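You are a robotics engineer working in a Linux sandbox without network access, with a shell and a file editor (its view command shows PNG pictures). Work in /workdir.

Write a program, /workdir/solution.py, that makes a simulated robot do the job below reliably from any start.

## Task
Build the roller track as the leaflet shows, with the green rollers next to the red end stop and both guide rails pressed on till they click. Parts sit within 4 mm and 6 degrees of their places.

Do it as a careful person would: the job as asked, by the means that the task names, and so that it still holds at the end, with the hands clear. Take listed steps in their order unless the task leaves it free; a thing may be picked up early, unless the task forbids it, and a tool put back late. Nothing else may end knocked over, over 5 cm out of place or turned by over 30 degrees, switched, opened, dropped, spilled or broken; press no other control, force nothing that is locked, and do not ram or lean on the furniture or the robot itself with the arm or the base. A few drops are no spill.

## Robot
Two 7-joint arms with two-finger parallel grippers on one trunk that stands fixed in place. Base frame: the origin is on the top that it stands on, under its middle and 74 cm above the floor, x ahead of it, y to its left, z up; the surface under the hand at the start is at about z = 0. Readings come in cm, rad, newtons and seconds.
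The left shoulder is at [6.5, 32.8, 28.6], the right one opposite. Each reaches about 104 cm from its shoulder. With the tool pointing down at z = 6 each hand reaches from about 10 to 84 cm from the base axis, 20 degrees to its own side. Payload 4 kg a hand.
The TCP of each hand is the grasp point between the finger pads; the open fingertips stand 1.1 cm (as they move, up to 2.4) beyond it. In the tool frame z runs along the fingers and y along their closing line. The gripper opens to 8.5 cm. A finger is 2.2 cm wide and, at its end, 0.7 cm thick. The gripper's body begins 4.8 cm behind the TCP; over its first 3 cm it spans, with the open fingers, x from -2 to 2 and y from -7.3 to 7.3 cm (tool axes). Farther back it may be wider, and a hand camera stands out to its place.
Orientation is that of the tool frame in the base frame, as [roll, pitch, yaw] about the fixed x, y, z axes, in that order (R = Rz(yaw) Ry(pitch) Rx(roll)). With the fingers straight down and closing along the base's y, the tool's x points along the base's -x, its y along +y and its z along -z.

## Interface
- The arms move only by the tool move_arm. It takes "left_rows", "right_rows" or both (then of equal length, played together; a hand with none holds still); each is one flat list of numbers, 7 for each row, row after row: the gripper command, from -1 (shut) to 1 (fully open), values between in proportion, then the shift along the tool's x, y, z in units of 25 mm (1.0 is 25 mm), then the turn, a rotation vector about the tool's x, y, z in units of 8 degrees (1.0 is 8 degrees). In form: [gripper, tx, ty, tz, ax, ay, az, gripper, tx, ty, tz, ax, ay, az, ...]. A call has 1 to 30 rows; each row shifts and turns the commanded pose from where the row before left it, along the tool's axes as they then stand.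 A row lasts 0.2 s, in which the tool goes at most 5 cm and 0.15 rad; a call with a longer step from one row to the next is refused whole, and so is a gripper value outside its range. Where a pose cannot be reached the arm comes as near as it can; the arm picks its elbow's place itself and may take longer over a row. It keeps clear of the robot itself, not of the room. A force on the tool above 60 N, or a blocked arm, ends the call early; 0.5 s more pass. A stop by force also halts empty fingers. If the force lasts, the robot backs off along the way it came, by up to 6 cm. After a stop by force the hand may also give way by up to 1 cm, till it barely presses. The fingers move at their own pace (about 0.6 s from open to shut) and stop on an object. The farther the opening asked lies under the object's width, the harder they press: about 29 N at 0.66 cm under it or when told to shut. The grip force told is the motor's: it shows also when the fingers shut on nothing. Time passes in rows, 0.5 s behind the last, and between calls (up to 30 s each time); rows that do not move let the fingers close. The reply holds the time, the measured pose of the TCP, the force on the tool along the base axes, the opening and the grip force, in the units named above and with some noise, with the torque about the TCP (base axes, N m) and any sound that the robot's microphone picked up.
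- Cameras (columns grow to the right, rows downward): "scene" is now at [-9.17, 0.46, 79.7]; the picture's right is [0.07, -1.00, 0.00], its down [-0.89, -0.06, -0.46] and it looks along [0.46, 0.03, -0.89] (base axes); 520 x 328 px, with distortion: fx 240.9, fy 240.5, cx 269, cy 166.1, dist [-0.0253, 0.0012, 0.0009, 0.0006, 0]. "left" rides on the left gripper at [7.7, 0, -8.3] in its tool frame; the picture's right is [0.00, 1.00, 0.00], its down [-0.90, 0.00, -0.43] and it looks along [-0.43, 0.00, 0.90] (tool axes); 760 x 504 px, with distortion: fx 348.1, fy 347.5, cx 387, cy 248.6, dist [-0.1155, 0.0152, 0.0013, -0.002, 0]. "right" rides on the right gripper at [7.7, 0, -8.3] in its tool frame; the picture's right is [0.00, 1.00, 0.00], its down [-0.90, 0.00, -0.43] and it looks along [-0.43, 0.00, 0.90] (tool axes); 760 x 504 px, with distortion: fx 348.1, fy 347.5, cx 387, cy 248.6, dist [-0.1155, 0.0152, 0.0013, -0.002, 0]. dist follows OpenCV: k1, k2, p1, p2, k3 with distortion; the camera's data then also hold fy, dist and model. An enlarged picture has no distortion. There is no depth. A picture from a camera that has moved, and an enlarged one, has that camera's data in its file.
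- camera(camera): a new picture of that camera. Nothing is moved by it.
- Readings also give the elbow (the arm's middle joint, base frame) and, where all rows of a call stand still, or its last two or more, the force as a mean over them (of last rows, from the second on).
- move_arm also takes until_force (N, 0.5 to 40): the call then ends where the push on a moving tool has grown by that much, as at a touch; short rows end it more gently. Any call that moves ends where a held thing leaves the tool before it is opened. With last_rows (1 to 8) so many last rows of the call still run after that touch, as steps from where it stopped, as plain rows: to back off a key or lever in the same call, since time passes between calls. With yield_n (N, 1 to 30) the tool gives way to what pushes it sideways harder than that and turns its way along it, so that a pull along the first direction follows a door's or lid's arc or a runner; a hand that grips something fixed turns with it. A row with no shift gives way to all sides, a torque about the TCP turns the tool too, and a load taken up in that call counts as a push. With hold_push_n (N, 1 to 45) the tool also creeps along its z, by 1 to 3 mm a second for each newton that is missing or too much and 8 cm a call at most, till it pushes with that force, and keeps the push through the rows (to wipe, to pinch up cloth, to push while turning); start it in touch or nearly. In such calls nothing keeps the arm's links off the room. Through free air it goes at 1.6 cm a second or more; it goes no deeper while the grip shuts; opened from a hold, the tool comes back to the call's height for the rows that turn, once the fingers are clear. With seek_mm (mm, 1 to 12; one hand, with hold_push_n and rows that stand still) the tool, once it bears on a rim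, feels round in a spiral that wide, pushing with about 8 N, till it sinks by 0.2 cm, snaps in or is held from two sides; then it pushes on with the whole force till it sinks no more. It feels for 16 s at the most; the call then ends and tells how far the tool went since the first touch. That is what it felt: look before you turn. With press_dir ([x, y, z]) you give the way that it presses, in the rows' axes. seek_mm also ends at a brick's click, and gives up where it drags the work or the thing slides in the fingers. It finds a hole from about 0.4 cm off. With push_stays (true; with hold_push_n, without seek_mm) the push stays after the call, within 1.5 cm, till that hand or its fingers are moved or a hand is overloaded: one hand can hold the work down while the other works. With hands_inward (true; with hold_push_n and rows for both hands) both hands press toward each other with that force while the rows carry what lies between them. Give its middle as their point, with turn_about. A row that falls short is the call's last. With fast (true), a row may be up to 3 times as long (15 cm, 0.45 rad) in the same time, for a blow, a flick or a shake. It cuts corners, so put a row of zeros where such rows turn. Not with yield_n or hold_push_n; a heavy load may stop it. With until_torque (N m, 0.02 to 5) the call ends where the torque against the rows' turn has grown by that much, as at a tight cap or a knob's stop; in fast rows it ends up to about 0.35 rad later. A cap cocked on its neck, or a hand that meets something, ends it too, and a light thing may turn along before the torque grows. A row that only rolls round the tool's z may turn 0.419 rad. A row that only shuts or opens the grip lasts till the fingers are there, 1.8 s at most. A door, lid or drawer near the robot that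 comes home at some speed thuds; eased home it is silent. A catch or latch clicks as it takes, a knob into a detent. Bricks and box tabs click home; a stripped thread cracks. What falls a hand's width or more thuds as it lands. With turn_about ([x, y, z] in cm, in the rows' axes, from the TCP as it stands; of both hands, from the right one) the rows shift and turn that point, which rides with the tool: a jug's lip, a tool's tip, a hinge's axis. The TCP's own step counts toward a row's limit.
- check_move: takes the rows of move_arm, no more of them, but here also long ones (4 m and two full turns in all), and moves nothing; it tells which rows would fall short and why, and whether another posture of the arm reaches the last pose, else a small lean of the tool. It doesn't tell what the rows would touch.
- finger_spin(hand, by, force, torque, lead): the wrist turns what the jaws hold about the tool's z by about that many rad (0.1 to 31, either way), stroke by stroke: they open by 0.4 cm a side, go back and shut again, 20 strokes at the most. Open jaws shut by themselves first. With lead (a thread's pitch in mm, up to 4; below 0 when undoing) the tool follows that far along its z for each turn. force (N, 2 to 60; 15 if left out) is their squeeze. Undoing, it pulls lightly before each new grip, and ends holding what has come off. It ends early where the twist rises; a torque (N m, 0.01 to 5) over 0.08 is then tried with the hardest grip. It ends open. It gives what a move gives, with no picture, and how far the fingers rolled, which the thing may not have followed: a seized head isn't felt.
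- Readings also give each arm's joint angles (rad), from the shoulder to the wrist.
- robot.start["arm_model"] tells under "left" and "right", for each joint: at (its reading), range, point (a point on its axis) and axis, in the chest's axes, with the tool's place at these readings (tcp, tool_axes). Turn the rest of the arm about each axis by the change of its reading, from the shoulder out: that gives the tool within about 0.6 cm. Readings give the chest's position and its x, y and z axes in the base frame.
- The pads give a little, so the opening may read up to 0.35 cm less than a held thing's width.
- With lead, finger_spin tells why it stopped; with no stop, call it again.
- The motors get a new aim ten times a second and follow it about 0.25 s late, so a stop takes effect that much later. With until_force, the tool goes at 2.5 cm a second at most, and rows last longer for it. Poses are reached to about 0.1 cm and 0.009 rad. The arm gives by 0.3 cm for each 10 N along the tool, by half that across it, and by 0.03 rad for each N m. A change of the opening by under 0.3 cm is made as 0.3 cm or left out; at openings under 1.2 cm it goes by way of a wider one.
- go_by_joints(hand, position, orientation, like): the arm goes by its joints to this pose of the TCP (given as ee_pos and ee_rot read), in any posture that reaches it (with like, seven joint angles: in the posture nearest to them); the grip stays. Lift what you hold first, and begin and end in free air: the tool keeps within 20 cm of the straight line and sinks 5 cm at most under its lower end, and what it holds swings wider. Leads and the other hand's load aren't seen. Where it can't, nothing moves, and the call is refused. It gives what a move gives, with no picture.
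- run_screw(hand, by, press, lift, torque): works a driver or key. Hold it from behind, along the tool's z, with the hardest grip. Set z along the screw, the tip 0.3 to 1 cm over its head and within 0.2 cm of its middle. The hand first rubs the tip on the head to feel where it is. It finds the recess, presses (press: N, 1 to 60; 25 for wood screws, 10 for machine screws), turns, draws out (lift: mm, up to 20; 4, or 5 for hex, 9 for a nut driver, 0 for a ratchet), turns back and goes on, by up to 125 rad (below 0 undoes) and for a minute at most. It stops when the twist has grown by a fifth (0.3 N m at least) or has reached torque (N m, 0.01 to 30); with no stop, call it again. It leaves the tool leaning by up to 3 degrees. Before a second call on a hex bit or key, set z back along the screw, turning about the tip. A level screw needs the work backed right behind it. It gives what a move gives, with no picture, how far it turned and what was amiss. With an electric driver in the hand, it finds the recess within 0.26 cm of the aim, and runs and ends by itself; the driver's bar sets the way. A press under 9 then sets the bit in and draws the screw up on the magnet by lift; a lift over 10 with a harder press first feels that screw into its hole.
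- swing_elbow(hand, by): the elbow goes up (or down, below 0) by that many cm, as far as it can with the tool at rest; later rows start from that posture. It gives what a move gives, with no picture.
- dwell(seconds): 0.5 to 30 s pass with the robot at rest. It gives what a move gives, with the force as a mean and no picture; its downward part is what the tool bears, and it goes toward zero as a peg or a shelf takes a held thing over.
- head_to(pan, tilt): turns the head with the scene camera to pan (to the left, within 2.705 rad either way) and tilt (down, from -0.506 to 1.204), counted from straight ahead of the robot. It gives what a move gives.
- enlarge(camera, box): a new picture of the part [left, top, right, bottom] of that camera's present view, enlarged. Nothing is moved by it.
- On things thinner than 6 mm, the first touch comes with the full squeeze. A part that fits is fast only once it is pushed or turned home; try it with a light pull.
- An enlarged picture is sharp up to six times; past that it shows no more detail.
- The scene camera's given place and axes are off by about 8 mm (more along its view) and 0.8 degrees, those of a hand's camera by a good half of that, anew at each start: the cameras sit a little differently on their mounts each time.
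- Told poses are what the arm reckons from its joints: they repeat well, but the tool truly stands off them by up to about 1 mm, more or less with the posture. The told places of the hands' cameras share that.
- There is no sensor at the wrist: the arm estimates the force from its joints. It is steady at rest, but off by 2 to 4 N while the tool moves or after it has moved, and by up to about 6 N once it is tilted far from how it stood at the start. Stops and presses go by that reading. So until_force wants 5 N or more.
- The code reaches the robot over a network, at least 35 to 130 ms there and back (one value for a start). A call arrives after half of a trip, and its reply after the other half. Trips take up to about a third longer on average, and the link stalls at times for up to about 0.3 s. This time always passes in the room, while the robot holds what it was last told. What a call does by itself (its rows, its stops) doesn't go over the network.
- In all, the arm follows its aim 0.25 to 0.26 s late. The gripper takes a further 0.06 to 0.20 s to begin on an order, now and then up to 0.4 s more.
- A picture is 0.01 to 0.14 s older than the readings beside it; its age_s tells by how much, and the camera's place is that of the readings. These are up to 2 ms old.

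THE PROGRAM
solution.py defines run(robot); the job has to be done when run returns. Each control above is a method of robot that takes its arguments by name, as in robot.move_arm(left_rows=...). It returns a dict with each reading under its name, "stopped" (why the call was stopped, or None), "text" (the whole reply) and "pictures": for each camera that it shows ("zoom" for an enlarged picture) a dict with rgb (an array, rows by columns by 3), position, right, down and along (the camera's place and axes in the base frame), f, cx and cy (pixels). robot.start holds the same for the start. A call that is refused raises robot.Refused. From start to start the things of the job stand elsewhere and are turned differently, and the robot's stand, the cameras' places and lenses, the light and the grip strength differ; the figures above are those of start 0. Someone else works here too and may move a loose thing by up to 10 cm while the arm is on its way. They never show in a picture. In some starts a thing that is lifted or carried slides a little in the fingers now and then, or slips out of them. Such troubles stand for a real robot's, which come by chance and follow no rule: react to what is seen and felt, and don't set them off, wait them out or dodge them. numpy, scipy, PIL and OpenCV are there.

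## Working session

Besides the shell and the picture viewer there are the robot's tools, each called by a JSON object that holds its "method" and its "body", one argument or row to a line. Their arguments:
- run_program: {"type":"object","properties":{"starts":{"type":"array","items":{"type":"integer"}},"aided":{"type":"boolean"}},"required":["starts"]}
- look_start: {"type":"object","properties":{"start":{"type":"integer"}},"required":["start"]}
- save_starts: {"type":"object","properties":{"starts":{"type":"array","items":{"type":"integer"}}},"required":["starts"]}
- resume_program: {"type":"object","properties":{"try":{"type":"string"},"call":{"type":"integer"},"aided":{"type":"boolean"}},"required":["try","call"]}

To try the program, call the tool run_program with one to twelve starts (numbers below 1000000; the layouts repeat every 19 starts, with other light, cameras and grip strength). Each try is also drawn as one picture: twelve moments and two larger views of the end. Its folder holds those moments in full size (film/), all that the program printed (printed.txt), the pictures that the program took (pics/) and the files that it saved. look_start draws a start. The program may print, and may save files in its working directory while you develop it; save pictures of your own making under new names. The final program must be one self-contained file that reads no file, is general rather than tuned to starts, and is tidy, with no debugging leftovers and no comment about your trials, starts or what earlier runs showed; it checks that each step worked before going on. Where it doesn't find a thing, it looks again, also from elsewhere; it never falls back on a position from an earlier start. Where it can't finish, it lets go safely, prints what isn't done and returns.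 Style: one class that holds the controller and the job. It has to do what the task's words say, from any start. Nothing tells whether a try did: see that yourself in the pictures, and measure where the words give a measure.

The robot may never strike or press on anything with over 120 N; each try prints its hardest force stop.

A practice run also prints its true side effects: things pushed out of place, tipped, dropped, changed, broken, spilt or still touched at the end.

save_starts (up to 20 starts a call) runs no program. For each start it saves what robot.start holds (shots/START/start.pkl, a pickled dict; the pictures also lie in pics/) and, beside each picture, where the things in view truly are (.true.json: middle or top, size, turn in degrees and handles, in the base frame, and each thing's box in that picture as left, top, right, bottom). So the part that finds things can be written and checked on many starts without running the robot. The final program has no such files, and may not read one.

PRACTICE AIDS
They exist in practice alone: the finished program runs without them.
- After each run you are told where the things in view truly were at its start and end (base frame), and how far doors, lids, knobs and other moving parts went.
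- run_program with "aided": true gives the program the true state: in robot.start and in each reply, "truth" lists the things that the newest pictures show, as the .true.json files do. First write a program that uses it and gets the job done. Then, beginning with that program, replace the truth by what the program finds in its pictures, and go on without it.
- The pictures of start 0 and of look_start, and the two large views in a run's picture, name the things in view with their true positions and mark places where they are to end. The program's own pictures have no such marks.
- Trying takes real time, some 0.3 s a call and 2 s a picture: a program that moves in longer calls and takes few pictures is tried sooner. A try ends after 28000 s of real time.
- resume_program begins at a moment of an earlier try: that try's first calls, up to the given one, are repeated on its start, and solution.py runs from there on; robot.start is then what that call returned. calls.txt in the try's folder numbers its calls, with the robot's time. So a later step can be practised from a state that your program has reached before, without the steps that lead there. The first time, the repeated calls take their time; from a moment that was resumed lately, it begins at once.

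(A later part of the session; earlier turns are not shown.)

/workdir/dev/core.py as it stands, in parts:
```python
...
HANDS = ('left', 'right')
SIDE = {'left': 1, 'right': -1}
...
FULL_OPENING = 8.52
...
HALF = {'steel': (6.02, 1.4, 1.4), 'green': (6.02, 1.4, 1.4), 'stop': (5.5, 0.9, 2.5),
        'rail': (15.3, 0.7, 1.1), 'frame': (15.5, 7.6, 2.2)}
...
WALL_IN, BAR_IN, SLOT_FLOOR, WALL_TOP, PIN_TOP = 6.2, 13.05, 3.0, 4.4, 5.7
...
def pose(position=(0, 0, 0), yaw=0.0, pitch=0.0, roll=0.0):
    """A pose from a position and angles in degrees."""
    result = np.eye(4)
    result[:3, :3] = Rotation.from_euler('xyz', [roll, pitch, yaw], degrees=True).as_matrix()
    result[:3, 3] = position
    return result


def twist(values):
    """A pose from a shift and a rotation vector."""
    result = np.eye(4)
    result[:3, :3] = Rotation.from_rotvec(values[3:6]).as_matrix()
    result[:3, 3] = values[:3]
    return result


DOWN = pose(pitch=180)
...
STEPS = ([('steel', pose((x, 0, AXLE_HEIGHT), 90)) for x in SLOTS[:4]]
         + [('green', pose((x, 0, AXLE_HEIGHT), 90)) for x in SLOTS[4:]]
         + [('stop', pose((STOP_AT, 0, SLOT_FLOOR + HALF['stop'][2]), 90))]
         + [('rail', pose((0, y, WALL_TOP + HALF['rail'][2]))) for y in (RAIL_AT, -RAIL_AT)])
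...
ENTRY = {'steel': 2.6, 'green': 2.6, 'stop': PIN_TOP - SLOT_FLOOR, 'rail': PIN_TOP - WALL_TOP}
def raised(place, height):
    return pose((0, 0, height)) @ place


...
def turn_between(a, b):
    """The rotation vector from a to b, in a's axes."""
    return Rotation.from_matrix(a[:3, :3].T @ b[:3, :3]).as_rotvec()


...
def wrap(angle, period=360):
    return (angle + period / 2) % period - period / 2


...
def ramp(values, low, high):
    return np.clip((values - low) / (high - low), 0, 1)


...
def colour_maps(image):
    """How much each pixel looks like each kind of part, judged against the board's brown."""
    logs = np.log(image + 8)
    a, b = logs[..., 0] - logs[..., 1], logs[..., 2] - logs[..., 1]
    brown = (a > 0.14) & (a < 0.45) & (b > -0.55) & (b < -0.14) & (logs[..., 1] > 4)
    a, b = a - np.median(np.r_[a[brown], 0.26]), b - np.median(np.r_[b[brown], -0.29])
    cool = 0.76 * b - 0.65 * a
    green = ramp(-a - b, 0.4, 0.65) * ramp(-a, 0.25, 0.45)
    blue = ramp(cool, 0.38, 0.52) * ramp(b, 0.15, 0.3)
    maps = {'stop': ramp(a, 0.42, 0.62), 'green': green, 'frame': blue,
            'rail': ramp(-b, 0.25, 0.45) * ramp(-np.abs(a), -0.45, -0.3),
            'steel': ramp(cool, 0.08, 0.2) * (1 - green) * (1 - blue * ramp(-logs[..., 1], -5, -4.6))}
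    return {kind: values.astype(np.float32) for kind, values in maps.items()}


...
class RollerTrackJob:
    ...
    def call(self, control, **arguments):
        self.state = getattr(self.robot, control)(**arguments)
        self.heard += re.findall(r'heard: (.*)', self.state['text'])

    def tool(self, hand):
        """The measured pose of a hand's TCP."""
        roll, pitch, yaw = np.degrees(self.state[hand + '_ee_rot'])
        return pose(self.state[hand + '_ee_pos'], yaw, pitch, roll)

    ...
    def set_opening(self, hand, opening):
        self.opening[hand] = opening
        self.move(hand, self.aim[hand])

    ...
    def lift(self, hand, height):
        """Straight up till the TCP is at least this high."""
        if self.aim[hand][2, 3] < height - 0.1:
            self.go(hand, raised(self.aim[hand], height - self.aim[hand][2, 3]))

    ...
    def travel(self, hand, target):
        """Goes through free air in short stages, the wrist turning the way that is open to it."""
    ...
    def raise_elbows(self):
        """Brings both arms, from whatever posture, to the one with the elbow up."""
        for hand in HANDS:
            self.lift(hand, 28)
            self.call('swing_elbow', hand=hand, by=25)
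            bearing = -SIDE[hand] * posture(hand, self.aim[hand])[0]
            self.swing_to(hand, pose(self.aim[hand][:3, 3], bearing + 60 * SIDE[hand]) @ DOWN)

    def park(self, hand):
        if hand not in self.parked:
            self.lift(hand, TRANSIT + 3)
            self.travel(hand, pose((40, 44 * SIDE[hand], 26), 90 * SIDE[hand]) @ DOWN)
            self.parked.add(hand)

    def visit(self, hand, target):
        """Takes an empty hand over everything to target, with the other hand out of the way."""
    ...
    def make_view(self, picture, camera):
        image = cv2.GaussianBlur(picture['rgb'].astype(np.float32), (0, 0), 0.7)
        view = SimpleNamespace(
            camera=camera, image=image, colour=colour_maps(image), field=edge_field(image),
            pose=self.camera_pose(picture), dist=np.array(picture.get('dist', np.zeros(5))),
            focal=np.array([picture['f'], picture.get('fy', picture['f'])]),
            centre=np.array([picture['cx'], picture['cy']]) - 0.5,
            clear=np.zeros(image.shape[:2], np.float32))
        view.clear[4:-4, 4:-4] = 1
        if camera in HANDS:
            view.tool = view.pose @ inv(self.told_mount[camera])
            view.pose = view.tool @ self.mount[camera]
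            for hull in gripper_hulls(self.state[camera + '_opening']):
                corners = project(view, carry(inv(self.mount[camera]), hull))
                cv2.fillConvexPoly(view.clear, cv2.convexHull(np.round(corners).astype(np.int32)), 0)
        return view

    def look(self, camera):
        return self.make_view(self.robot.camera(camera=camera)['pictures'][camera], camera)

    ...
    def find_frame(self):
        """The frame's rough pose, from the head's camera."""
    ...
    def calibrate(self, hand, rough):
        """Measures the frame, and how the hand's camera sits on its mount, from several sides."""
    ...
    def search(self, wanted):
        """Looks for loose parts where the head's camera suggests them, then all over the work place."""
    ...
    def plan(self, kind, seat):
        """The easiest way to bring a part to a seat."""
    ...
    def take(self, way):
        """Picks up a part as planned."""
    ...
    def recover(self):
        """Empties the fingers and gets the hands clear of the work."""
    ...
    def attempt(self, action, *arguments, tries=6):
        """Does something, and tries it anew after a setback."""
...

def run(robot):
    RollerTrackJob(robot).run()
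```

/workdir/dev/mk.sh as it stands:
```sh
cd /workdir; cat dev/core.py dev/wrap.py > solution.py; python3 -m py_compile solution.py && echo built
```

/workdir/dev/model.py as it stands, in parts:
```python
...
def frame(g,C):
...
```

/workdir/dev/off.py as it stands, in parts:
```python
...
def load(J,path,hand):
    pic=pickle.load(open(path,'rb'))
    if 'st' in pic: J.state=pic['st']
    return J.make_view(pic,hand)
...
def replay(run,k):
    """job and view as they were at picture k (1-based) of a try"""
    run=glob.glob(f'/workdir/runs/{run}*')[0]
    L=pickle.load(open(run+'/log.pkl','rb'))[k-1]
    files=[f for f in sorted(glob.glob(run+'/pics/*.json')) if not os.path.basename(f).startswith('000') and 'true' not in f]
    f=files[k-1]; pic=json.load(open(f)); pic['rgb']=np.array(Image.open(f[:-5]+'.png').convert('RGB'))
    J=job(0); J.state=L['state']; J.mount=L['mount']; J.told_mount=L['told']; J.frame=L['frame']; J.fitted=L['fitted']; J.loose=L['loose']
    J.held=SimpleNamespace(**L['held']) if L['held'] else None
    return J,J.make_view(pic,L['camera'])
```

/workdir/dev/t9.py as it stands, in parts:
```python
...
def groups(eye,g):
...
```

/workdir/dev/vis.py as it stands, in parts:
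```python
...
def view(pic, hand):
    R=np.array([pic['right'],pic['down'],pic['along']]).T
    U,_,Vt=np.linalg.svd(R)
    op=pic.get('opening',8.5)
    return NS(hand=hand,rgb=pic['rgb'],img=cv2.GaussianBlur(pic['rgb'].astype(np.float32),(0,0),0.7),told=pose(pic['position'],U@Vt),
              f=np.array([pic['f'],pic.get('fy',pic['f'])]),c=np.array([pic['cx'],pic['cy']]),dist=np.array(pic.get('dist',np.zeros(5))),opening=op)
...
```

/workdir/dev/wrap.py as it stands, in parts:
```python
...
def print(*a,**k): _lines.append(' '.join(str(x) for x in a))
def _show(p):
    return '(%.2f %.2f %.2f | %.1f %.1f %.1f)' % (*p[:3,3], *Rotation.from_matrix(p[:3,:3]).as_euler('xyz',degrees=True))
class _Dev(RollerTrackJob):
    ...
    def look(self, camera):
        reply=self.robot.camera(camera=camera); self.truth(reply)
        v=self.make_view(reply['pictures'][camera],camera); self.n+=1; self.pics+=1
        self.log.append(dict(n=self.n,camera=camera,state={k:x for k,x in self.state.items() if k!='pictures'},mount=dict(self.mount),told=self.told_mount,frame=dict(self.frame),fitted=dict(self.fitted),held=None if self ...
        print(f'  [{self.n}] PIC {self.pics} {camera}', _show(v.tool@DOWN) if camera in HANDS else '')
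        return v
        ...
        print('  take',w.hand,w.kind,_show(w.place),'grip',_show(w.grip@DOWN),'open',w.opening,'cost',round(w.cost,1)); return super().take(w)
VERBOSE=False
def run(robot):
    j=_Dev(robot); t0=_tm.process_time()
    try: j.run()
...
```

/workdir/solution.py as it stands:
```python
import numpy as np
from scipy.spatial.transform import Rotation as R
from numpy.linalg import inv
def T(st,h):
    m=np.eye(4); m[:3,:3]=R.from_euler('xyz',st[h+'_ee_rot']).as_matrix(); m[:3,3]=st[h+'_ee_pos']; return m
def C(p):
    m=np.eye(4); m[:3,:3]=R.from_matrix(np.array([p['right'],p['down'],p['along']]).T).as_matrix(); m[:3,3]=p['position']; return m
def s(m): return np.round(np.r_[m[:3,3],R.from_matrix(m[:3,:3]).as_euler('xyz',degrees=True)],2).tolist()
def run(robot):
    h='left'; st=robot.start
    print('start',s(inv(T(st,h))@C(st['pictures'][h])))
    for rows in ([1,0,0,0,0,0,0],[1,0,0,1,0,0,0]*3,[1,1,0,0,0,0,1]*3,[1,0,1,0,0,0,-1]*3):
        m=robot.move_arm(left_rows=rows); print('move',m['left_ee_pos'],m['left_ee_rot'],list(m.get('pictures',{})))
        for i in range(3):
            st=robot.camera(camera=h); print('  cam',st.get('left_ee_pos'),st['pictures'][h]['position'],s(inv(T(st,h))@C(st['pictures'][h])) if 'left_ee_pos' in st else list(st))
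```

```bash
cd /workdir; cp dev/core.py dev/core_v1.py; python3 - <<'EOF'
import re
p='dev/core.py'; s=open(p).read()
s=s.replace("""            view.tool = view.pose @ inv(self.told_mount[camera])
""","""            view.tool = self.tool(camera)
""")
s=s.replace("""            'rail': ramp(-b, 0.25, 0.45) * ramp(-np.abs(a), -0.45, -0.3),
""","""            'rail': ramp(-a - b, 0.2, 0.35) * ramp(a, -0.45, -0.35) * ramp(-b, 0, 0.1),
""")
open(p,'w').write(s)
EOF
cat shots/0/pics/000_scene.true.json | head -c 1200; echo; cat dev/t12.py | head -40; ls runs/014_start3/pics | head -30 | tr '\n' ' '
```

```text
{"time_s": 0.0, "things": [{"name": "steel roller", "centre": [32.5, 35.0, 2.6], "size": [2.7, 14.8, 2.7], "yaw": 0.0, "tilt": 0, "foot_top_z": [1.2, 3.9], "box": [167, 154, 206, 164]}, {"name": "steel roller", "centre": [44.5, 35.0, 2.6], "size": [2.7, 14.8, 2.7], "yaw": 0.0, "tilt": 0, "foot_top_z": [1.2, 3.9], "box": [175, 127, 213, 137]}, {"name": "steel roller", "centre": [32.5, -29.5, 2.6], "size": [2.7, 14.8, 2.7], "yaw": 0.0, "tilt": 0, "foot_top_z": [1.2, 3.9], "box": [343, 165, 385, 175]}, {"name": "steel roller", "centre": [44.5, -29.5, 2.6], "size": [2.7, 14.8, 2.7], "yaw": 0.0, "tilt": 0, "foot_top_z": [1.2, 3.9], "box": [340, 138, 380, 146]}, {"name": "green brake roller", "centre": [38.5, 35.0, 2.6], "size": [2.7, 14.8, 2.7], "yaw": 0.0, "tilt": 0, "foot_top_z": [1.2, 3.9], "box": [171, 140, 209, 150]}, {"name": "green brake roller", "centre": [38.5, -29.5, 2.6], "size": [2.7, 14.8, 2.7], "yaw": 0.0, "tilt": 0, "foot_top_z": [1.2, 3.9], "box": [341, 151, 382, 160]}, {"name": "end stop", "centre": [26.5, 35.0, 3.7], "size": [1.8, 11.0, 5.0], "yaw": 0.0, "tilt": 0, "foot_top_z": [1.2, 6.2], "box": [163, 165, 199, 177]}, {"name": "guide rail", "centre": [33.5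, -14.5, 2.
from off import *
import sys,glob,re,collections
stats=collections.defaultdict(list)
for run in sys.argv[1:]:
    k=None;cache={}
    for l in open(glob.glob(f'/workdir/runs/{run}*')[0]+'/printed.txt'):
        m=re.search(r'PIC (\d+) ',l)
        if m: k=int(m.group(1))
        m=re.match(r'\s+(steel|green|stop|rail) \((\S+) (\S+) (\S+) \| (\S+) (\S+) (\S+)\) share (\S+) col \S+ (\S+)',l)
        if m:
            v=list(map(float,m.groups()[1:8])); p=pose(v[:3],v[5],v[4],v[3])
            if v[6]<0.55: continue
            if k not in cache: cache={k:replay(run,k)}
            J,vw=cache[k]; kind=m.group(1)
            c={o:J.colour_share(vw,o,p) for o in ('steel','green','stop','rail','frame')}
            own=c.pop(kind); oth=max(c,key=c.get)
            stats[kind].append((round(float(own),2),oth,round(float(c[oth]),2),v[6],run,k,v[:3]))
for kind,s in stats.items():
    print(kind,len(s))
    for r in sorted(s)[:4]: print('   low',r)
    for r in sorted(s,key=lambda r:r[0]-r[2])[:3]: print('   marg',r)
    for r in sorted(s,key=lambda r:r[3])[:5]: print('   share',r)
000_left.json 000_left.png 000_right.json 000_right.png 000_scene.json 000_scene.png 012_left.json 012_left.png 015_left.json 015_left.png 018_left.json 018_left.png 021_left.json 021_left.png 023_left.json 023_left.png 028_left.json 028_left.png 030_left.json 030_left.png 033_left.json 033_left.png 036_left.json 036_left.png 038_left.json 038_left.png 048_right.json 048_right.png 050_right.json 050_right.png 
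```

```bash
cd /workdir/dev; export OMP_NUM_THREADS=1; sed -i "s#+'/printed.txt')#+('/log.txt' if os.path.exists(glob.glob(f'/workdir/runs/{run}*')[0]+'/log.txt') else '/printed.txt'))#" t12.py; time python3 t12.py 014_start3 014_start1 014_start6 014_start7 014_start8 014_start9 014_start10 014_start11 013_start2 013_start4 013_start5 2>&1 | cut -c1-120
```

```text
stop 57
   low (0.57, 'steel', 0.01, 1.0, '014_start1', 64, [26.52, 34.96, 3.7])
   low (0.67, 'steel', 0.01, 0.97, '014_start11', 55, [26.45, 35.05, 3.71])
   low (0.74, 'steel', 0.0, 0.95, '013_start2', 56, [26.62, 29.91, 3.69])
   low (0.77, 'steel', 0.01, 0.94, '014_start3', 59, [26.53, 34.97, 3.71])
   marg (0.57, 'steel', 0.01, 1.0, '014_start1', 64, [26.52, 34.96, 3.7])
   marg (0.67, 'steel', 0.01, 0.97, '014_start11', 55, [26.45, 35.05, 3.71])
   marg (0.97, 'steel', 0.23, 1.09, '014_start3', 63, [46.75, 14.99, 6.74])
   share (1.0, 'steel', 0.0, 0.85, '014_start1', 13, [26.43, 35.03, 3.68])
   share (1.0, 'steel', 0.0, 0.87, '014_start9', 12, [26.55, 35.14, 3.67])
   share (1.0, 'steel', 0.0, 0.87, '014_start9', 35, [26.51, 35.15, 3.68])
   share (1.0, 'steel', 0.0, 0.87, '014_start9', 35, [26.51, 35.15, 3.68])
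   share (1.0, 'frame', 0.01, 0.88, '014_start1', 12, [26.44, 34.96, 3.7])
green 120
   low (0.71, 'steel', 0.26, 0.97, '014_start6', 70, [43.45, 14.9, 4.78])
   low (0.81, 'rail', 0.22, 0.94, '014_start7', 75, [43.44, 14.94, 4.85])
   low (0.82, 'steel', 0.18, 1.0, '014_start1', 52, [38.54, -29.54, 2.6])
   low (0.84, 'steel', 0.16, 1.0, '014_start11', 49, [41.77, -0.02, 2.61])
   marg (0.71, 'steel', 0.26, 0.97, '014_start6', 70, [43.45, 14.9, 4.78])
   marg (0.81, 'rail', 0.22, 0.94, '014_start7', 75, [43.44, 14.94, 4.85])
   marg (0.82, 'steel', 0.18, 1.0, '014_start1', 52, [38.54, -29.54, 2.6])
   share (1.0, 'rail', 0.08, 0.68, '013_start5', 13, [38.44, -29.5, 2.62])
   share (0.95, 'rail', 0.23, 0.72, '013_start5', 70, [43.3, 15.1, 4.9])
   share (1.0, 'rail', 0.0, 0.73, '014_start9', 12, [38.6, 35.15, 2.61])
   share (1.0, 'frame', 0.03, 0.74, '014_start3', 17, [38.95, 32.15, 2.6])
   share (1.0, 'rail', 0.01, 0.74, '014_start11', 12, [38.41, 34.91, 2.59])
steel 235
   low (0.59, 'rail', 0.25, 0.91, '013_start2', 76, [34.6, 9.78, 4.59])
   low (0.65, 'rail', 0.22, 1.08, '014_start1', 83, [34.63, 14.98, 4.65])
   low (0.67, 'green', 0.0, 0.61, '014_start9', 12, [32.92, 35.15, 2.61])
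   low (0.68, 'rail', 0.07, 0.71, '013_start5', 13, [32.41, -29.52, 2.6])
   marg (0.59, 'rail', 0.25, 0.91, '013_start2', 76, [34.6, 9.78, 4.59])
   marg (0.65, 'rail', 0.22, 1.08, '014_start1', 83, [34.63, 14.98, 4.65])
   marg (0.69, 'rail', 0.21, 1.1, '014_start1', 83, [25.83, 14.88, 4.66])
   share (0.99, 'frame', 0.0, 0.55, '014_start1', 12, [32.45, 35.04, 2.6])
   share (0.96, 'frame', 0.02, 0.55, '014_start1', 43, [50.47, -2.31, 2.67])
   share (0.77, 'rail', 0.07, 0.55, '014_start8', 13, [32.96, -34.49, 2.62])
   share (0.96, 'frame', 0.02, 0.55, '014_start8', 15, [32.5, 30.11, 2.6])
   share (0.99, 'rail', 0.07, 0.58, '014_start8', 14, [32.53, -34.52, 2.61])
rail 130
   low (0.61, 'steel', 0.14, 0.98, '014_start3', 70, [33.51, -14.57, 2.28])
   low (0.68, 'steel', 0.15, 0.98, '014_start3', 70, [33.54, -18.98, 2.3])
   low (0.73, 'steel', 0.0, 0.97, '014_start11', 47, [33.46, -14.41, 2.31])
   low (0.84, 'steel', 0.0, 0.98, '014_start3', 66, [33.49, -14.53, 2.29])
   marg (0.61, 'steel', 0.14, 0.98, '014_start3', 70, [33.51, -14.57, 2.28])
   marg (0.68, 'steel', 0.15, 0.98, '014_start3', 70, [33.54, -18.98, 2.3])
   marg (0.73, 'steel', 0.0, 0.97, '014_start11', 47, [33.46, -14.41, 2.31])
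   share (0.99, 'green', 0.0, 0.73, '013_start5', 56, [33.45, -18.83, 2.38])
   share (0.98, 'steel', 0.0, 0.73, '013_start5', 57, [33.45, -18.85, 2.39])
   share (0.98, 'steel', 0.0, 0.73, '013_start5', 65, [33.39, -14.48, 2.37])
   share (0.98, 'steel', 0.0, 0.77, '014_start7', 68, [30.74, -5.25, 2.32])
   share (0.99, 'green', 0.01, 0.77, '013_start5', 64, [33.38, -14.43, 2.37])
real	0m29.859s
user	0m28.162s
sys	0m1.230s
```

```bash
cd /workdir; python3 - <<'EOF'
p='dev/wrap.py'; s=open(p).read()
s=s.replace("self.log.append(dict(n=self.n,","self.log.append(dict(truth=reply.get('truth'),n=self.n,")
s=s.replace("def run(robot):\n    j=_Dev(robot)","def run(robot):\n    j=_CLS(robot)")
s=s.replace("VERBOSE=False\n","VERBOSE=False\n_CLS=_Dev\n")
open(p,'w').write(s)
EOF
cat > dev/drop1.py <<'EOF'

class _Drop(_Dev):
    def drop(self, seat, share):
        held=self.held; hand,kind=held.hand,held.kind
        tallest = max([PIN_TOP] + [s[2, 3] + HALF[o][2] for o, s in self.fitted.values()])
        clear = max(tallest + 0.8 + HALF[kind][2] - seat[2, 3], ENTRY[kind] + 1.7)
        goal=raised(self.frame[hand] @ seat, clear) @ inv(held.place)
        self.lift(hand, goal[2,3])
        start=self.aim[hand]
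        def at(f):
            p=start@twist(np.r_[0,0,0,f*turn_between(start,goal)]); p[:3,3]=start[:3,3]+f*(goal[:3,3]-start[:3,3]); return p
        L=norm(goal[:3,3]-start[:3,3])
        f0=max(share-12/L,0)
        if f0>0: self.travel(hand,at(f0))
        a=self.aim[hand]; n=9; step=inv(a)@at(f0+2.2/L)
        rv=Rotation.from_matrix(step[:3,:3]).as_rotvec()
        op=2*(2*HALF[kind][1]+0.6)/FULL_OPENING-1
        rows=[[-1 if r<3 else op,*(step[:3,3]/2.5),*(rv/np.radians(8))] for r in range(7)]
        self.call('move_arm',**{hand+'_rows':np.ravel(rows).tolist()})
        self.aim[hand]=self.tool(hand); self.opening[hand]=2*HALF[kind][1]+0.6; self.held=None
        print('DROP',kind,'share %.2f'%share,_show(self.tool(hand)@DOWN))
        self.lift(hand,21); self.set_opening(hand,FULL_OPENING)
        self.call('dwell',seconds=3)
        self.look(hand)
        x,y=self.tool(hand)[:2,3]
        self.visit(hand, pose((np.clip(x, 24, 40), np.clip(y, -45, 42), 21), 90 * SIDE[hand]) @ DOWN)
        self.look(hand)
    def run(self):
        rng=np.random.default_rng(int(abs(self.robot.start['pictures']['scene']['position'][0])*1000))
        self.raise_elbows()
        rough=self.find_frame()
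        for hand in HANDS: self.calibrate(hand,rough)
        k=int(rng.choice([0,2,4,5,6]))
        for step in range(k): self.attempt(self.do_step,step)
        for step in range(k,9):
            kind,seat=STEPS[step]
            try:
                way=self.plan(kind,seat); self.take(way)
                self.drop(way.seat,rng.uniform(0.25,1.0))
            except (RuntimeError,LookupError) as e:
                print('Setback',e); self.recover()
        for hand in HANDS: self.park(hand)
        self.look('scene')
_CLS=_Drop
EOF
cat dev/core.py dev/wrap.py dev/drop1.py > solution.py; python3 -m py_compile solution.py && echo ok
```

```text
ok
```

{"method": "run_program", "body": {
  "starts": [0,1,3,4,5,6],
  "aided": true
}}

```text
start 0: the program ran to its end; ended at 373 s after 223 calls; force stops 0; side effects: none; picture: runs/016_start0/film.png
truly, at the start (base frame, cm): steel roller middle [32.5, 35.0, 2.6], turned 0.0 degrees; steel roller middle [44.5, 35.0, 2.6], turned 0.0 degrees; steel roller middle [32.5, -29.5, 2.6], turned 0.0 degrees; steel roller middle [44.5, -29.5, 2.6], turned 0.0 degrees; green brake roller middle [38.5, 35.0, 2.6], turned 0.0 degrees; green brake roller middle [38.5, -29.5, 2.6], turned 0.0 degrees; end stop middle [26.5, 35.0, 3.7], turned 0.0 degrees; guide rail middle [33.5, -14.5, 2.3], turned 0.0 degrees; guide rail middle [33.5, -18.9, 2.3], turned 0.0 degrees; track frame middle [32.5, 15.0, 4.1], turned 0.0 degrees; leaflet middle [59.9, 8.0, 13.3], turned -90.0 degrees; brown work board middle [32.5, 5.0, 0.9], turned -90.0 degrees
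truly, at the end (base frame, cm): steel roller middle [31.1, 28.8, 4.1], turned 10.0 degrees; steel roller middle [37.7, 14.9, 2.6], turned 118.0 degrees; steel roller middle [35.3, -6.7, 2.6], turned 169.0 degrees; steel roller middle [27.8, 3.7, 5.1], turned 10.0 degrees; green brake roller middle [38.9, 25.6, 5.2], turned -2.0 degrees; green brake roller middle [38.3, -21.8, 2.6], turned 3.0 degrees; end stop middle [36.3, 29.4, 3.8], turned -15.0 degrees; guide rail middle [33.5, -7.0, 4.8], turned 1.0 degrees; guide rail middle [32.9, -1.0, 4.0], turned 26.0 degrees; orange t-shirt middle [60.2, -33.3, 4.0], its own corners (two of the hem, then the upper outer ends) [[55.8, -34.0, 0.6], [60.3, -34.0, 0.5], [65.8, -40.9, 0.5], [58.6, -22.3, 0.5]], the middle of its top edge [64.8, -31.6, 0.6], 19% lying open; white clothes tub middle [60.3, -32.5, 3.8], turned -89.0 degrees; bundle of card pads middle [60.6, 57.0, 1.4], turned -87.0 degrees; track frame middle [32.5, 15.0, 4.1], turned 0.0 degrees; leaflet middle [59.9, 8.0, 13.3], turned -90.0 degrees
DROP steel share 0.79 (24.89 8.63 10.77 | 0.2 0.1 -90.1)
DROP steel share 0.63 (27.95 1.86 10.67 | -0.0 0.1 -90.0)
DROP steel share 0.80 (31.17 16.23 10.59 | -0.1 -0.2 90.0)
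DROP steel share 0.59 (34.11 19.66 10.59 | -0.0 -0.4 90.1)
DROP green share 0.76 (38.99 16.28 10.52 | 0.0 -0.4 90.1)
DROP green share 0.27 (40.18 -13.99 10.60 | -0.1 -0.4 -89.7)
DROP stop share 0.28 (37.44 24.13 13.86 | 0.1 22.2 -89.8)
DROP rail share 0.36 (27.17 1.64 11.66 | -0.4 12.1 0.1)
DROP rail share 0.93 (26.56 9.63 11.70 | -0.2 12.1 0.1)
calls 223 pics 51 t 372.5 cpu 30 maxelb 35.69

start 1: the program ran to its end; ended at 449 s after 269 calls; force stops 0; side effects: none; picture: runs/016_start1/film.png
truly, at the start (base frame, cm): steel roller middle [32.5, 35.0, 2.6], turned 0.0 degrees; steel roller middle [44.5, 35.0, 2.6], turned 0.0 degrees; steel roller middle [32.5, -29.5, 2.6], turned 0.0 degrees; steel roller middle [44.5, -29.5, 2.6], turned 0.0 degrees; green brake roller middle [38.5, 35.0, 2.6], turned 0.0 degrees; green brake roller middle [38.5, -29.5, 2.6], turned 0.0 degrees; end stop middle [26.5, 35.0, 3.7], turned 0.0 degrees; guide rail middle [31.4, -14.1, 2.3], turned -178.0 degrees; guide rail middle [33.5, -18.9, 2.3], turned 0.0 degrees; brown work board middle [32.5, 5.0, 0.9], turned -90.0 degrees; leaflet middle [59.9, 8.0, 13.3], turned -90.0 degrees; track frame middle [32.5, 15.0, 4.1], turned 0.0 degrees; bundle of card pads middle [60.6, 57.0, 1.4], turned -87.0 degrees
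truly, at the end (base frame, cm): steel roller middle [30.3, 15.0, 4.6], turned 0.0 degrees; steel roller middle [25.9, 15.0, 4.6], turned 0.0 degrees; steel roller middle [34.7, 14.8, 4.6], turned 0.0 degrees; steel roller middle [21.5, 14.9, 4.6], turned 0.0 degrees; green brake roller middle [42.1, 19.5, 6.0], turned 0.0 degrees; green brake roller middle [39.0, 4.2, 5.2], turned 3.0 degrees; end stop middle [37.3, 27.7, 4.3], turned -92.0 degrees; guide rail middle [31.6, -4.4, 2.3], turned -179.0 degrees; guide rail middle [32.3, -1.0, 3.6], turned -10.0 degrees; orange t-shirt middle [59.7, -34.8, 4.0], its own corners (two of the hem, then the upper outer ends) [[55.3, -35.4, 0.6], [59.8, -35.5, 0.5], [65.2, -42.5, 0.5], [58.4, -23.7, 0.5]], the middle of its top edge [64.4, -33.2, 0.6], 19% lying open; white clothes tub middle [59.9, -34.0, 3.8], turned -90.0 degrees; bundle of card pads middle [60.6, 57.0, 1.4], turned -87.0 degrees; track frame middle [32.5, 15.0, 4.1], turned 0.0 degrees; leaflet middle [59.9, 8.0, 13.3], turned -90.0 degrees
DROP green share 0.86 (39.02 12.27 10.59 | -0.1 -0.2 -89.6)
DROP green share 0.97 (44.04 12.25 10.56 | -0.2 -0.2 90.2)
DROP stop share 0.55 (39.96 21.63 13.90 | -0.1 22.0 -89.4)
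DROP rail share 0.35 (26.13 1.70 11.64 | 0.1 11.8 1.8)
DROP rail share 0.97 (26.62 10.81 11.67 | -0.3 11.8 0.5)
calls 269 pics 67 t 449.1 cpu 60 maxelb 35.7

start 3: the program ran to its end; ended at 324 s after 197 calls; force stops 0; side effects: none; picture: runs/016_start3/film.png
truly, at the start (base frame, cm): steel roller middle [32.5, 35.0, 2.6], turned 0.0 degrees; steel roller middle [44.5, 35.0, 2.6], turned 0.0 degrees; steel roller middle [32.5, -29.5, 2.6], turned 0.0 degrees; steel roller middle [44.5, -29.5, 2.6], turned 0.0 degrees; green brake roller middle [38.8, 32.2, 2.6], turned -9.0 degrees; green brake roller middle [38.5, -29.5, 2.6], turned 0.0 degrees; end stop middle [26.5, 35.0, 3.7], turned 0.0 degrees; guide rail middle [33.5, -14.5, 2.3], turned 0.0 degrees; guide rail middle [33.5, -18.9, 2.3], turned 0.0 degrees; brown work board middle [32.5, 5.0, 0.9], turned -90.0 degrees; track frame middle [32.5, 15.0, 4.1], turned 0.0 degrees; leaflet middle [59.9, 8.0, 13.3], turned -90.0 degrees
truly, at the end (base frame, cm): steel roller middle [34.0, 17.6, 5.2], turned 1.0 degrees; steel roller middle [42.6, 28.6, 4.2], turned -156.0 degrees; steel roller middle [29.7, -8.8, 2.6], turned -22.0 degrees; steel roller middle [26.7, -2.6, 2.6], turned 179.0 degrees; green brake roller middle [38.8, 32.2, 2.6], turned -9.0 degrees; green brake roller middle [38.5, -29.5, 2.6], turned 0.0 degrees; end stop middle [32.7, 28.5, 3.7], turned 1.0 degrees; guide rail middle [32.8, 10.2, 4.9], turned -1.0 degrees; guide rail middle [32.8, 5.8, 2.4], turned -2.0 degrees; orange t-shirt middle [59.7, -34.8, 4.0], its own corners (two of the hem, then the upper outer ends) [[55.3, -35.4, 0.6], [59.8, -35.5, 0.5], [65.2, -42.5, 0.5], [58.4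, -23.7, 0.5]], the middle of its top edge [64.4, -33.2, 0.6], 19% lying open; white clothes tub middle [59.9, -34.0, 3.8], turned -90.0 degrees; bundle of card pads middle [60.6, 57.0, 1.4], turned -87.0 degrees; track frame middle [32.5, 15.0, 4.1], turned 0.0 degrees; leaflet middle [59.9, 8.0, 13.3], turned -90.0 degrees
DROP steel share 0.68 (27.29 3.80 10.53 | 0.1 -0.2 -90.1)
DROP steel share 0.48 (28.84 -4.74 10.46 | 0.0 -0.3 -90.2)
DROP steel share 0.41 (35.61 22.45 10.59 | -0.2 -0.2 90.2)
DROP steel share 0.88 (34.92 13.87 10.64 | 0.3 -0.2 90.5)
Setback the fingers do not get round the green roller
Setback the fingers do not get round the green roller
DROP stop share 0.47 (38.43 24.77 13.84 | -0.0 21.8 90.0)
DROP rail share 0.74 (26.90 15.83 11.58 | 0.0 12.1 -0.1)
DROP rail share 0.94 (26.62 9.77 11.69 | -0.3 12.1 -0.0)
calls 197 pics 46 t 323.7 cpu 27 maxelb 46.39

start 4: the program ran to its end; ended at 397 s after 229 calls; force stops 0; side effects: none; picture: runs/016_start4/film.png
truly, at the start (base frame, cm): steel roller middle [32.5, 35.0, 2.6], turned 0.0 degrees; steel roller middle [44.5, 35.0, 2.6], turned 0.0 degrees; steel roller middle [32.5, -29.5, 2.6], turned 0.0 degrees; steel roller middle [44.5, -29.5, 2.6], turned 0.0 degrees; green brake roller middle [38.5, 35.0, 2.6], turned 0.0 degrees; green brake roller middle [38.5, -29.5, 2.6], turned 0.0 degrees; end stop middle [26.5, 35.0, 3.7], turned 0.0 degrees; guide rail middle [33.5, -14.5, 2.3], turned 0.0 degrees; guide rail middle [33.5, -18.9, 2.3], turned 0.0 degrees; leaflet middle [60.1, 7.4, 13.3], turned -90.0 degrees; brown work board middle [32.5, 5.0, 0.9], turned -90.0 degrees; track frame middle [32.5, 15.0, 4.1], turned 0.0 degrees; bundle of card pads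 middle [60.6, 57.0, 1.4], turned -87.0 degrees; orange t-shirt middle [59.7, -34.7, 4.0], its own corners (two of the hem, then the upper outer ends) [[55.3, -35.4, 0.6], [59.8, -35.5, 0.5], [65.2, -42.5, 0.5], [58.4, -23.7, 0.5]], the middle of its top edge [64.4, -33.2, 0.6], 19% lying open; white clothes tub middle [59.9, -34.0, 3.8], turned -90.0 degrees
truly, at the end (base frame, cm): steel roller middle [33.1, 28.6, 4.2], turned 1.0 degrees; steel roller middle [39.0, 26.9, 6.2], turned -2.0 degrees; steel roller middle [25.9, 15.0, 4.6], turned 0.0 degrees; steel roller middle [21.4, 14.9, 4.6], turned 0.0 degrees; green brake roller middle [38.5, 35.0, 2.6], turned 0.0 degrees; green brake roller middle [41.6, -4.7, 2.6], turned 139.0 degrees; end stop middle [41.2, 19.0, 7.0], turned -5.0 degrees; guide rail middle [33.3, -13.6, 1.9], turned -4.0 degrees; guide rail middle [32.3, -1.4, 1.9], turned 26.0 degrees; orange t-shirt middle [59.7, -34.7, 4.0], its own corners (two of the hem, then the upper outer ends) [[55.3, -35.4, 0.6], [59.8, -35.5, 0.5], [65.2, -42.5, 0.5], [58.4, -23.7, 0.5]], the middle of its top edge [64.4, -33.2, 0.6], 19% lying open; white clothes tub middle [59.9, -34.0, 3.8], turned -90.0 degrees; bundle of card pads middle [60.6, 57.0, 1.4], turned -87.0 degrees; track frame middle [32.5, 14.9, 4.1], turned 0.0 degrees; leaflet middle [60.1, 7.4, 13.3], turned -90.0 degrees
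DROP steel share 0.63 (33.50 19.59 10.61 | -0.1 -0.2 90.1)
DROP steel share 0.29 (34.12 19.66 10.64 | 0.2 -0.4 90.1)
Setback the green roller is not where it was
DROP green share 0.57 (41.60 -0.68 10.58 | -0.0 -0.4 -89.9)
DROP stop share 0.77 (44.49 17.17 13.85 | -0.1 22.1 -89.5)
DROP rail share 0.33 (27.26 -1.93 11.80 | -0.2 12.0 -0.1)
DROP rail share 0.26 (26.90 0.90 11.66 | -0.1 -0.1 -0.1)
calls 229 pics 57 t 396.6 cpu 45 maxelb 35.8

start 5: the program ran to its end; ended at 452 s after 250 calls; force stops 0; side effects: none; picture: runs/016_start5/film.png
truly, at the start (base frame, cm): steel roller middle [32.5, 35.0, 2.6], turned 0.0 degrees; steel roller middle [44.5, 35.0, 2.6], turned 0.0 degrees; steel roller middle [32.5, -29.5, 2.6], turned 0.0 degrees; steel roller middle [44.5, -29.5, 2.6], turned 0.0 degrees; green brake roller middle [38.5, 35.0, 2.6], turned 0.0 degrees; green brake roller middle [38.5, -29.5, 2.6], turned 0.0 degrees; end stop middle [26.5, 35.0, 3.7], turned 0.0 degrees; guide rail middle [33.5, -14.5, 2.3], turned 0.0 degrees; guide rail middle [33.5, -18.9, 2.3], turned 0.0 degrees; leaflet middle [59.9, 8.0, 13.3], turned -90.0 degrees; brown work board middle [32.5, 5.0, 0.9], turned -90.0 degrees; track frame middle [32.5, 15.0, 4.1], turned 0.0 degrees; bundle of card pads middle [60.6, 57.0, 1.4], turned -87.0 degrees; orange t-shirt middle [60.1, -34.3, 4.0], its own corners (two of the hem, then the upper outer ends) [[55.7, -35.0, 0.6], [60.2, -35.0, 0.5], [65.7, -41.9, 0.5], [58.6, -23.3, 0.5]], the middle of its top edge [64.7, -32.6, 0.6], 19% lying open; white clothes tub middle [60.2, -33.5, 3.8], turned -89.0 degrees
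truly, at the end (base frame, cm): steel roller middle [42.5, 15.2, 4.1], turned 155.0 degrees; steel roller middle [31.4, 26.8, 2.6], turned 120.0 degrees; steel roller middle [34.9, -6.7, 2.6], turned 165.0 degrees; steel roller middle [28.5, 1.2, 4.2], turned -1.0 degrees; green brake roller middle [43.1, 28.4, 2.9], turned 51.0 degrees; green brake roller middle [37.8, -21.4, 2.6], turned 11.0 degrees; end stop middle [26.4, 29.8, 2.4], turned 139.0 degrees; guide rail middle [33.2, -2.0, 4.9], turned 22.0 degrees; guide rail middle [32.7, -8.5, 4.8], turned 7.0 degrees; orange t-shirt middle [60.1, -34.3, 4.0], its own corners (two of the hem, then the upper outer ends) [[55.7, -35.0, 0.6], [60.2, -35.0, 0.5], [65.7, -41.9, 0.5], [58.6, -23.3, 0.5]], the middle of its top edge [64.7, -32.6, 0.6], 19% lying open; white clothes tub middle [60.2, -33.5, 3.8], turned -89.0 degrees; bundle of card pads middle [60.6, 57.0, 1.4], turned -87.0 degrees; track frame middle [32.5, 15.0, 4.1], turned 0.0 degrees; leaflet middle [59.9, 8.0, 13.3], turned -90.0 degrees
DROP steel share 0.79 (24.92 8.56 10.56 | 0.1 -0.4 -90.0)
DROP steel share 0.63 (27.89 1.86 10.52 | -0.0 -0.3 -90.0)
DROP steel share 0.80 (31.13 16.10 10.61 | 0.0 -0.3 90.9)
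DROP steel share 0.59 (34.03 19.65 10.63 | 0.1 -0.3 90.5)
DROP green share 0.76 (39.11 16.50 10.96 | -0.6 -0.2 90.7)
Setback the left hand was stopped: stopped in row 3 (left hand): the held thing left the tool; the commanded p
DROP green share 0.27 (40.29 -13.91 10.61 | 0.0 -0.4 -90.1)
DROP stop share 0.28 (37.47 24.15 14.07 | -0.0 22.2 -89.8)
DROP rail share 0.36 (27.13 -0.94 11.60 | -0.5 12.1 -0.1)
DROP rail share 0.93 (26.70 9.95 11.59 | -0.1 -0.3 -0.0)
calls 250 pics 56 t 451.5 cpu 49 maxelb 36.0

start 6: the program ran to its end; ended at 418 s after 249 calls; force stops 0; side effects: none; picture: runs/016_start6/film.png
truly, at the start (base frame, cm): steel roller middle [32.5, 35.0, 2.6], turned 0.0 degrees; steel roller middle [44.5, 35.0, 2.6], turned 0.0 degrees; steel roller middle [32.5, -29.5, 2.6], turned 0.0 degrees; steel roller middle [44.5, -29.5, 2.6], turned 0.0 degrees; green brake roller middle [38.5, 32.4, 2.6], turned 3.0 degrees; green brake roller middle [38.5, -29.5, 2.6], turned 0.0 degrees; end stop middle [26.5, 35.0, 3.7], turned 0.0 degrees; guide rail middle [33.5, -14.5, 2.3], turned 0.0 degrees; guide rail middle [33.5, -18.9, 2.3], turned 0.0 degrees; brown work board middle [32.5, 5.0, 0.9], turned -90.0 degrees; leaflet middle [59.9, 8.0, 13.3], turned -90.0 degrees; track frame middle [32.5, 15.0, 4.1], turned 0.0 degrees; bundle of card pads middle [60.6, 57.0, 1.4], turned -87.0 degrees
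truly, at the end (base frame, cm): steel roller middle [34.7, 15.0, 4.6], turned 0.0 degrees; steel roller middle [30.2, 15.0, 4.6], turned 0.0 degrees; steel roller middle [25.8, 14.9, 4.6], turned 0.0 degrees; steel roller middle [21.5, 14.8, 4.6], turned 0.0 degrees; green brake roller middle [39.1, 14.8, 4.6], turned 0.0 degrees; green brake roller middle [43.5, 14.9, 4.6], turned 0.0 degrees; end stop middle [38.4, 19.2, 6.8], turned -180.0 degrees; guide rail middle [33.5, -14.5, 2.3], turned 0.0 degrees; guide rail middle [32.4, 3.8, 2.3], turned -1.0 degrees; orange t-shirt middle [60.1, -30.0, 4.0], its own corners (two of the hem, then the upper outer ends) [[55.7, -30.5, 0.6], [60.2, -30.8, 0.5], [65.4, -37.9, 0.5], [59.1, -19.0, 0.5]], the middle of its top edge [64.8, -28.6, 0.6], 19% lying open; bundle of card pads middle [60.6, 57.0, 1.4], turned -87.0 degrees; white clothes tub middle [60.3, -29.3, 3.8], turned -92.0 degrees; track frame middle [32.5, 14.9, 4.1], turned 0.0 degrees; leaflet middle [59.9, 8.0, 13.3], turned -90.0 degrees
DROP stop share 0.86 (46.47 15.36 13.85 | -0.1 22.0 -90.1)
DROP rail share 0.48 (27.11 4.30 11.71 | -0.2 12.3 -0.7)
DROP rail share 0.79 (26.41 11.90 11.77 | 0.0 0.2 -0.0)
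calls 249 pics 64 t 417.5 cpu 35 maxelb 36.71
```

```bash
cd /workdir; cat dev/mont.py; ls runs/016_start0/pics | tail -8 | tr '\n' ' '; python3 - <<'EOF'
import glob,cv2,numpy as np,os
ims=[]
for s in (0,1,3,4,5,6):
    f=sorted(glob.glob(f'/workdir/runs/016_start{s}/pics/*_scene.png'))[-1]
    im=cv2.imread(f)[90:240,130:400]; ims.append(cv2.resize(im,None,fx=2.4,fy=2.4,interpolation=cv2.INTER_CUBIC))
cv2.imwrite('/workdir/pics/m1.png',np.vstack([np.hstack(ims[i:i+2]) for i in (0,2,4)]))
EOF
```

```text
import sys
from PIL import Image
def mont(files, out, cols=2, scale=1.0):
    ims=[Image.open(f).convert('RGB') for f in files]
    if scale!=1: ims=[i.resize((int(i.width*scale),int(i.height*scale)),Image.LANCZOS) for i in ims]
    W=max(i.width for i in ims);H=max(i.height for i in ims)
    m=Image.new('RGB',(W*cols,H*((len(ims)+cols-1)//cols)))
    for j,i in enumerate(ims): m.paste(i,((j%cols)*W,(j//cols)*H))
    m.save(out)
if __name__=='__main__':
    mont(sys.argv[4:],sys.argv[1],int(sys.argv[2]),float(sys.argv[3]))
243_right.json 243_right.png 251_right.json 251_right.png 254_right.json 254_right.png 259_scene.json 259_scene.png 
```

View /workdir/pics/m1.png

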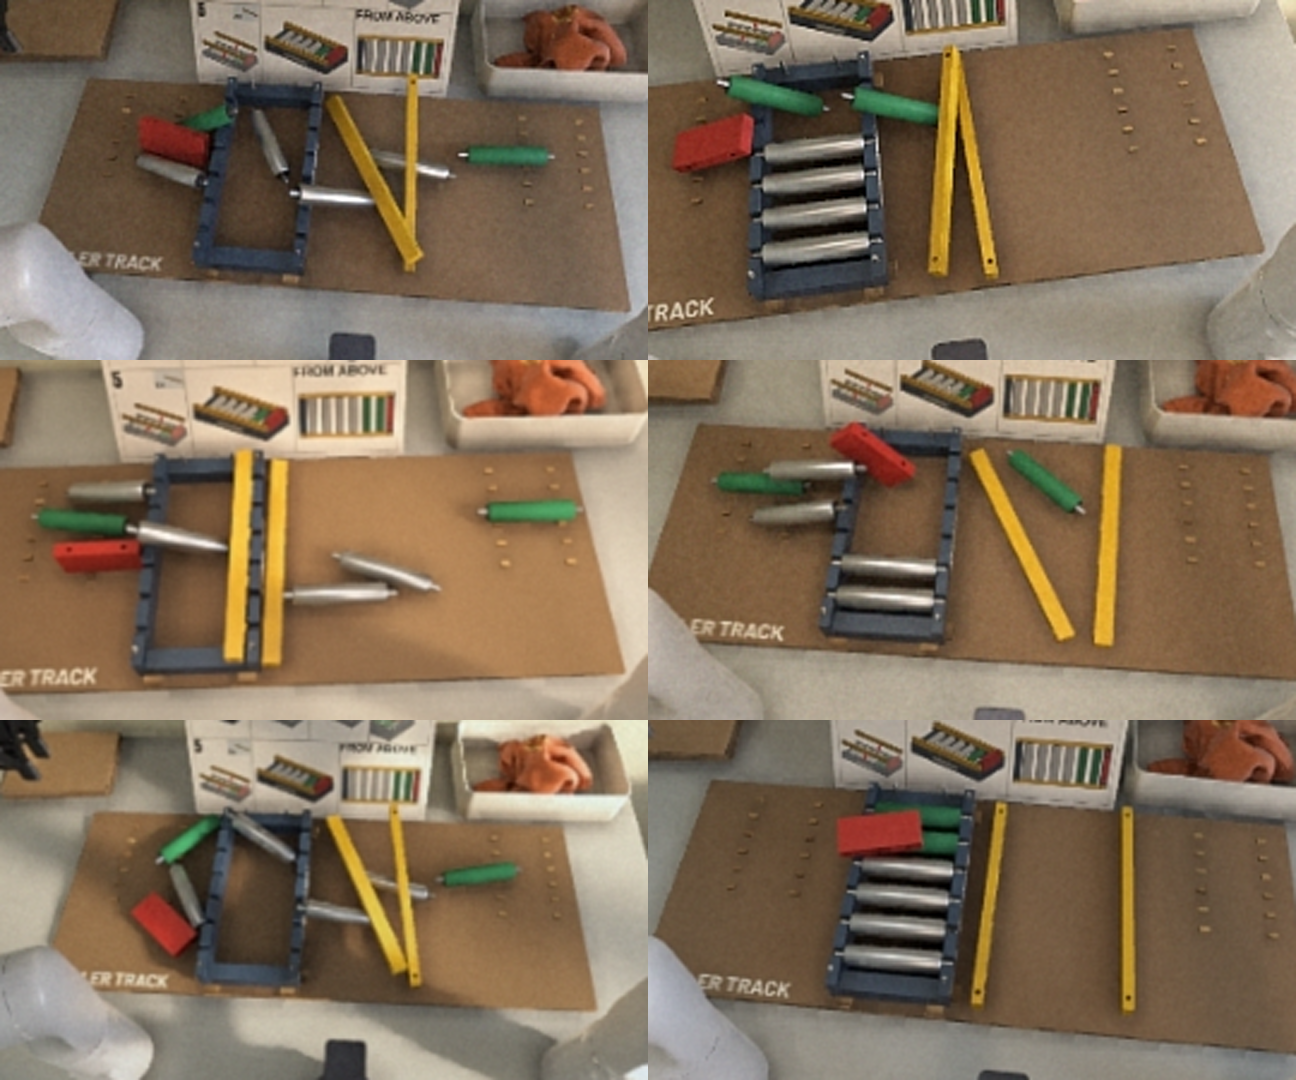

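```bash
cd /workdir/dev; export OMP_NUM_THREADS=1; cat > cases.py <<'EOF'
from off import *
import re
def cases(prefix='016'):
    out=[]
    for run in sorted(glob.glob(f'/workdir/runs/{prefix}_*')):
        L=pickle.load(open(run+'/log.pkl','rb')); lines=open(run+'/log.txt').read().split('\n')
        for i,l in enumerate(lines):
            if l.startswith('DROP'):
                kind=l.split()[1]; xy=np.array(list(map(float,re.search(r'\((\S+) (\S+)',l).groups())))
                ks=[int(re.search(r'PIC (\d+)',m).group(1)) for m in lines[i:] if 'PIC' in m][:2]
                before=[t for e in L[:ks[0]-1] for t in (e['truth'] or [])]
                word={'steel':'steel','green':'green','stop':'stop','rail':'rail'}[kind]
                ts=[t for k in ks for t in L[k-1]['truth'] if word in t['name']]
                new=[t for t in ts if not any(b['name']==t['name'] and norm(np.subtract(b['centre'],t['centre']))<0.6 for b in before)]
                if not new: continue
                t=min(new,key=lambda t:norm(np.array(t['centre'][:2])-xy))
                out.append((os.path.basename(run),kind,ks,t))
    return out
if __name__=='__main__':
    for n,(r,kind,ks,t) in enumerate(cases()): print(n,r,kind,ks,t['centre'],t['yaw'],t['tilt'],t['foot_top_z'])
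EOF
python3 cases.py; cat > t15.py <<'EOF'
from cases import *
import sys
C=cases(); ims=[]
for n in map(int,sys.argv[1:]):
    r,kind,ks,t=C[n]; J,v=replay(r,ks[1])
    im=np.clip(v.image,0,255).astype(np.uint8).copy(); cv2.putText(im,str(n),(10,40),0,1.3,(255,0,255),3)
    ims.append(cv2.resize(im,None,fx=0.6,fy=0.6,interpolation=cv2.INTER_AREA))
cv2.imwrite('/workdir/pics/m1.png',np.vstack([np.hstack(ims[i:i+3]) for i in range(0,len(ims),3)])[...,::-1])
EOF
python3 t15.py 0 1 2 3 4 9 10 11 12
```

```text
0 016_start0 steel [17, 18] [27.8, 3.7, 5.1] 10.0 29 [0.3, 10.0]
1 016_start0 steel [21, 22] [35.3, -6.7, 2.6] 169.0 135 [0.6, 4.5]
2 016_start0 steel [25, 26] [34.9, 21.8, 6.9] -15.0 20 [4.5, 9.2]
3 016_start0 steel [29, 30] [37.7, 14.9, 2.6] 118.0 137 [0.7, 4.5]
4 016_start0 green [33, 34] [38.9, 25.6, 5.2] -2.0 32 [0.2, 10.3]
5 016_start0 green [37, 38] [39.1, -22.4, 4.0] 2.0 15 [0.7, 7.3]
6 016_start0 stop [41, 42] [36.3, 29.4, 3.8] -15.0 30 [1.2, 6.4]
7 016_start0 rail [45, 46] [33.5, -7.0, 4.8] 1.0 10 [1.2, 8.4]
8 016_start0 rail [49, 50] [32.9, -1.0, 4.0] 26.0 53 [1.5, 6.4]
9 016_start1 green [49, 50] [39.0, 4.2, 5.2] 3.0 32 [0.2, 10.3]
10 016_start1 green [53, 54] [42.1, 19.5, 6.0] 0.0 38 [0.4, 11.6]
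11 016_start1 stop [57, 58] [37.3, 27.7, 4.3] -91.0 88 [1.2, 7.4]
12 016_start1 rail [61, 62] [31.6, -4.4, 2.3] -179.0 0 [1.2, 3.4]
13 016_start1 rail [65, 66] [32.3, -1.0, 3.6] -10.0 159 [1.2, 5.9]
14 016_start3 steel [16, 17] [29.6, -2.6, 2.6] -1.0 40 [0.7, 4.5]
15 016_start3 steel [20, 21] [26.7, -2.6, 2.6] 179.0 160 [0.8, 4.4]
16 016_start3 steel [24, 25] [42.4, 28.6, 4.2] -171.0 122 [0.2, 8.1]
17 016_start3 steel [28, 29] [34.0, 18.2, 5.4] 1.0 32 [0.3, 10.4]
18 016_start3 stop [36, 37] [32.7, 28.5, 3.7] 1.0 0 [1.2, 6.2]
19 016_start3 rail [40, 41] [32.8, 10.2, 4.9] -1.0 90 [4.2, 5.6]
20 016_start3 rail [44, 45] [32.8, 5.8, 2.4] -2.0 81 [1.5, 3.4]
21 016_start4 steel [28, 29] [39.0, 26.9, 6.2] 0.0 12 [3.5, 8.8]
22 016_start4 steel [32, 33] [33.1, 28.6, 4.2] 1.0 17 [0.7, 7.6]
23 016_start4 green [38, 39] [40.6, -8.5, 3.7] 0.0 12 [0.9, 6.5]
24 016_start4 stop [42, 43] [41.2, 19.0, 7.0] -5.0 47 [1.2, 12.8]
25 016_start4 rail [46, 47] [33.2, -8.3, 4.6] 0.0 101 [1.2, 8.0]
26 016_start4 rail [55, 56] [32.3, -1.4, 1.9] 26.0 90 [1.2, 2.6]
27 016_start5 steel [16, 17] [28.5, 1.2, 4.2] -1.0 17 [0.7, 7.6]
28 016_start5 steel [20, 21] [34.9, -6.7, 2.6] 166.0 159 [0.8, 4.4]
29 016_start5 steel [24, 25] [33.4, 26.0, 5.2] 110.0 115 [0.0, 10.3]
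30 016_start5 steel [28, 29] [32.6, 26.9, 4.8] 133.0 149 [0.2, 9.4]
31 016_start5 green [32, 33] [43.1, 28.4, 2.9] 51.0 26 [0.6, 5.2]
32 016_start5 green [34, 35] [38.9, -22.0, 4.1] -6.0 28 [0.3, 7.9]
33 016_start5 stop [38, 39] [26.4, 29.8, 2.4] 139.0 97 [1.2, 3.6]
34 016_start5 rail [42, 43] [33.0, -9.3, 4.9] 0.0 10 [1.2, 8.6]
35 016_start5 rail [54, 55] [33.2, -2.0, 4.9] 22.0 92 [3.3, 6.5]
36 016_start6 stop [52, 53] [38.3, 19.2, 6.8] -180.0 96 [5.6, 8.1]
37 016_start6 rail [56, 57] [33.0, -3.6, 2.3] -1.0 0 [1.2, 3.4]
38 016_start6 rail [62, 63] [32.4, 3.8, 2.3] -1.0 0 [1.2, 3.4]
```

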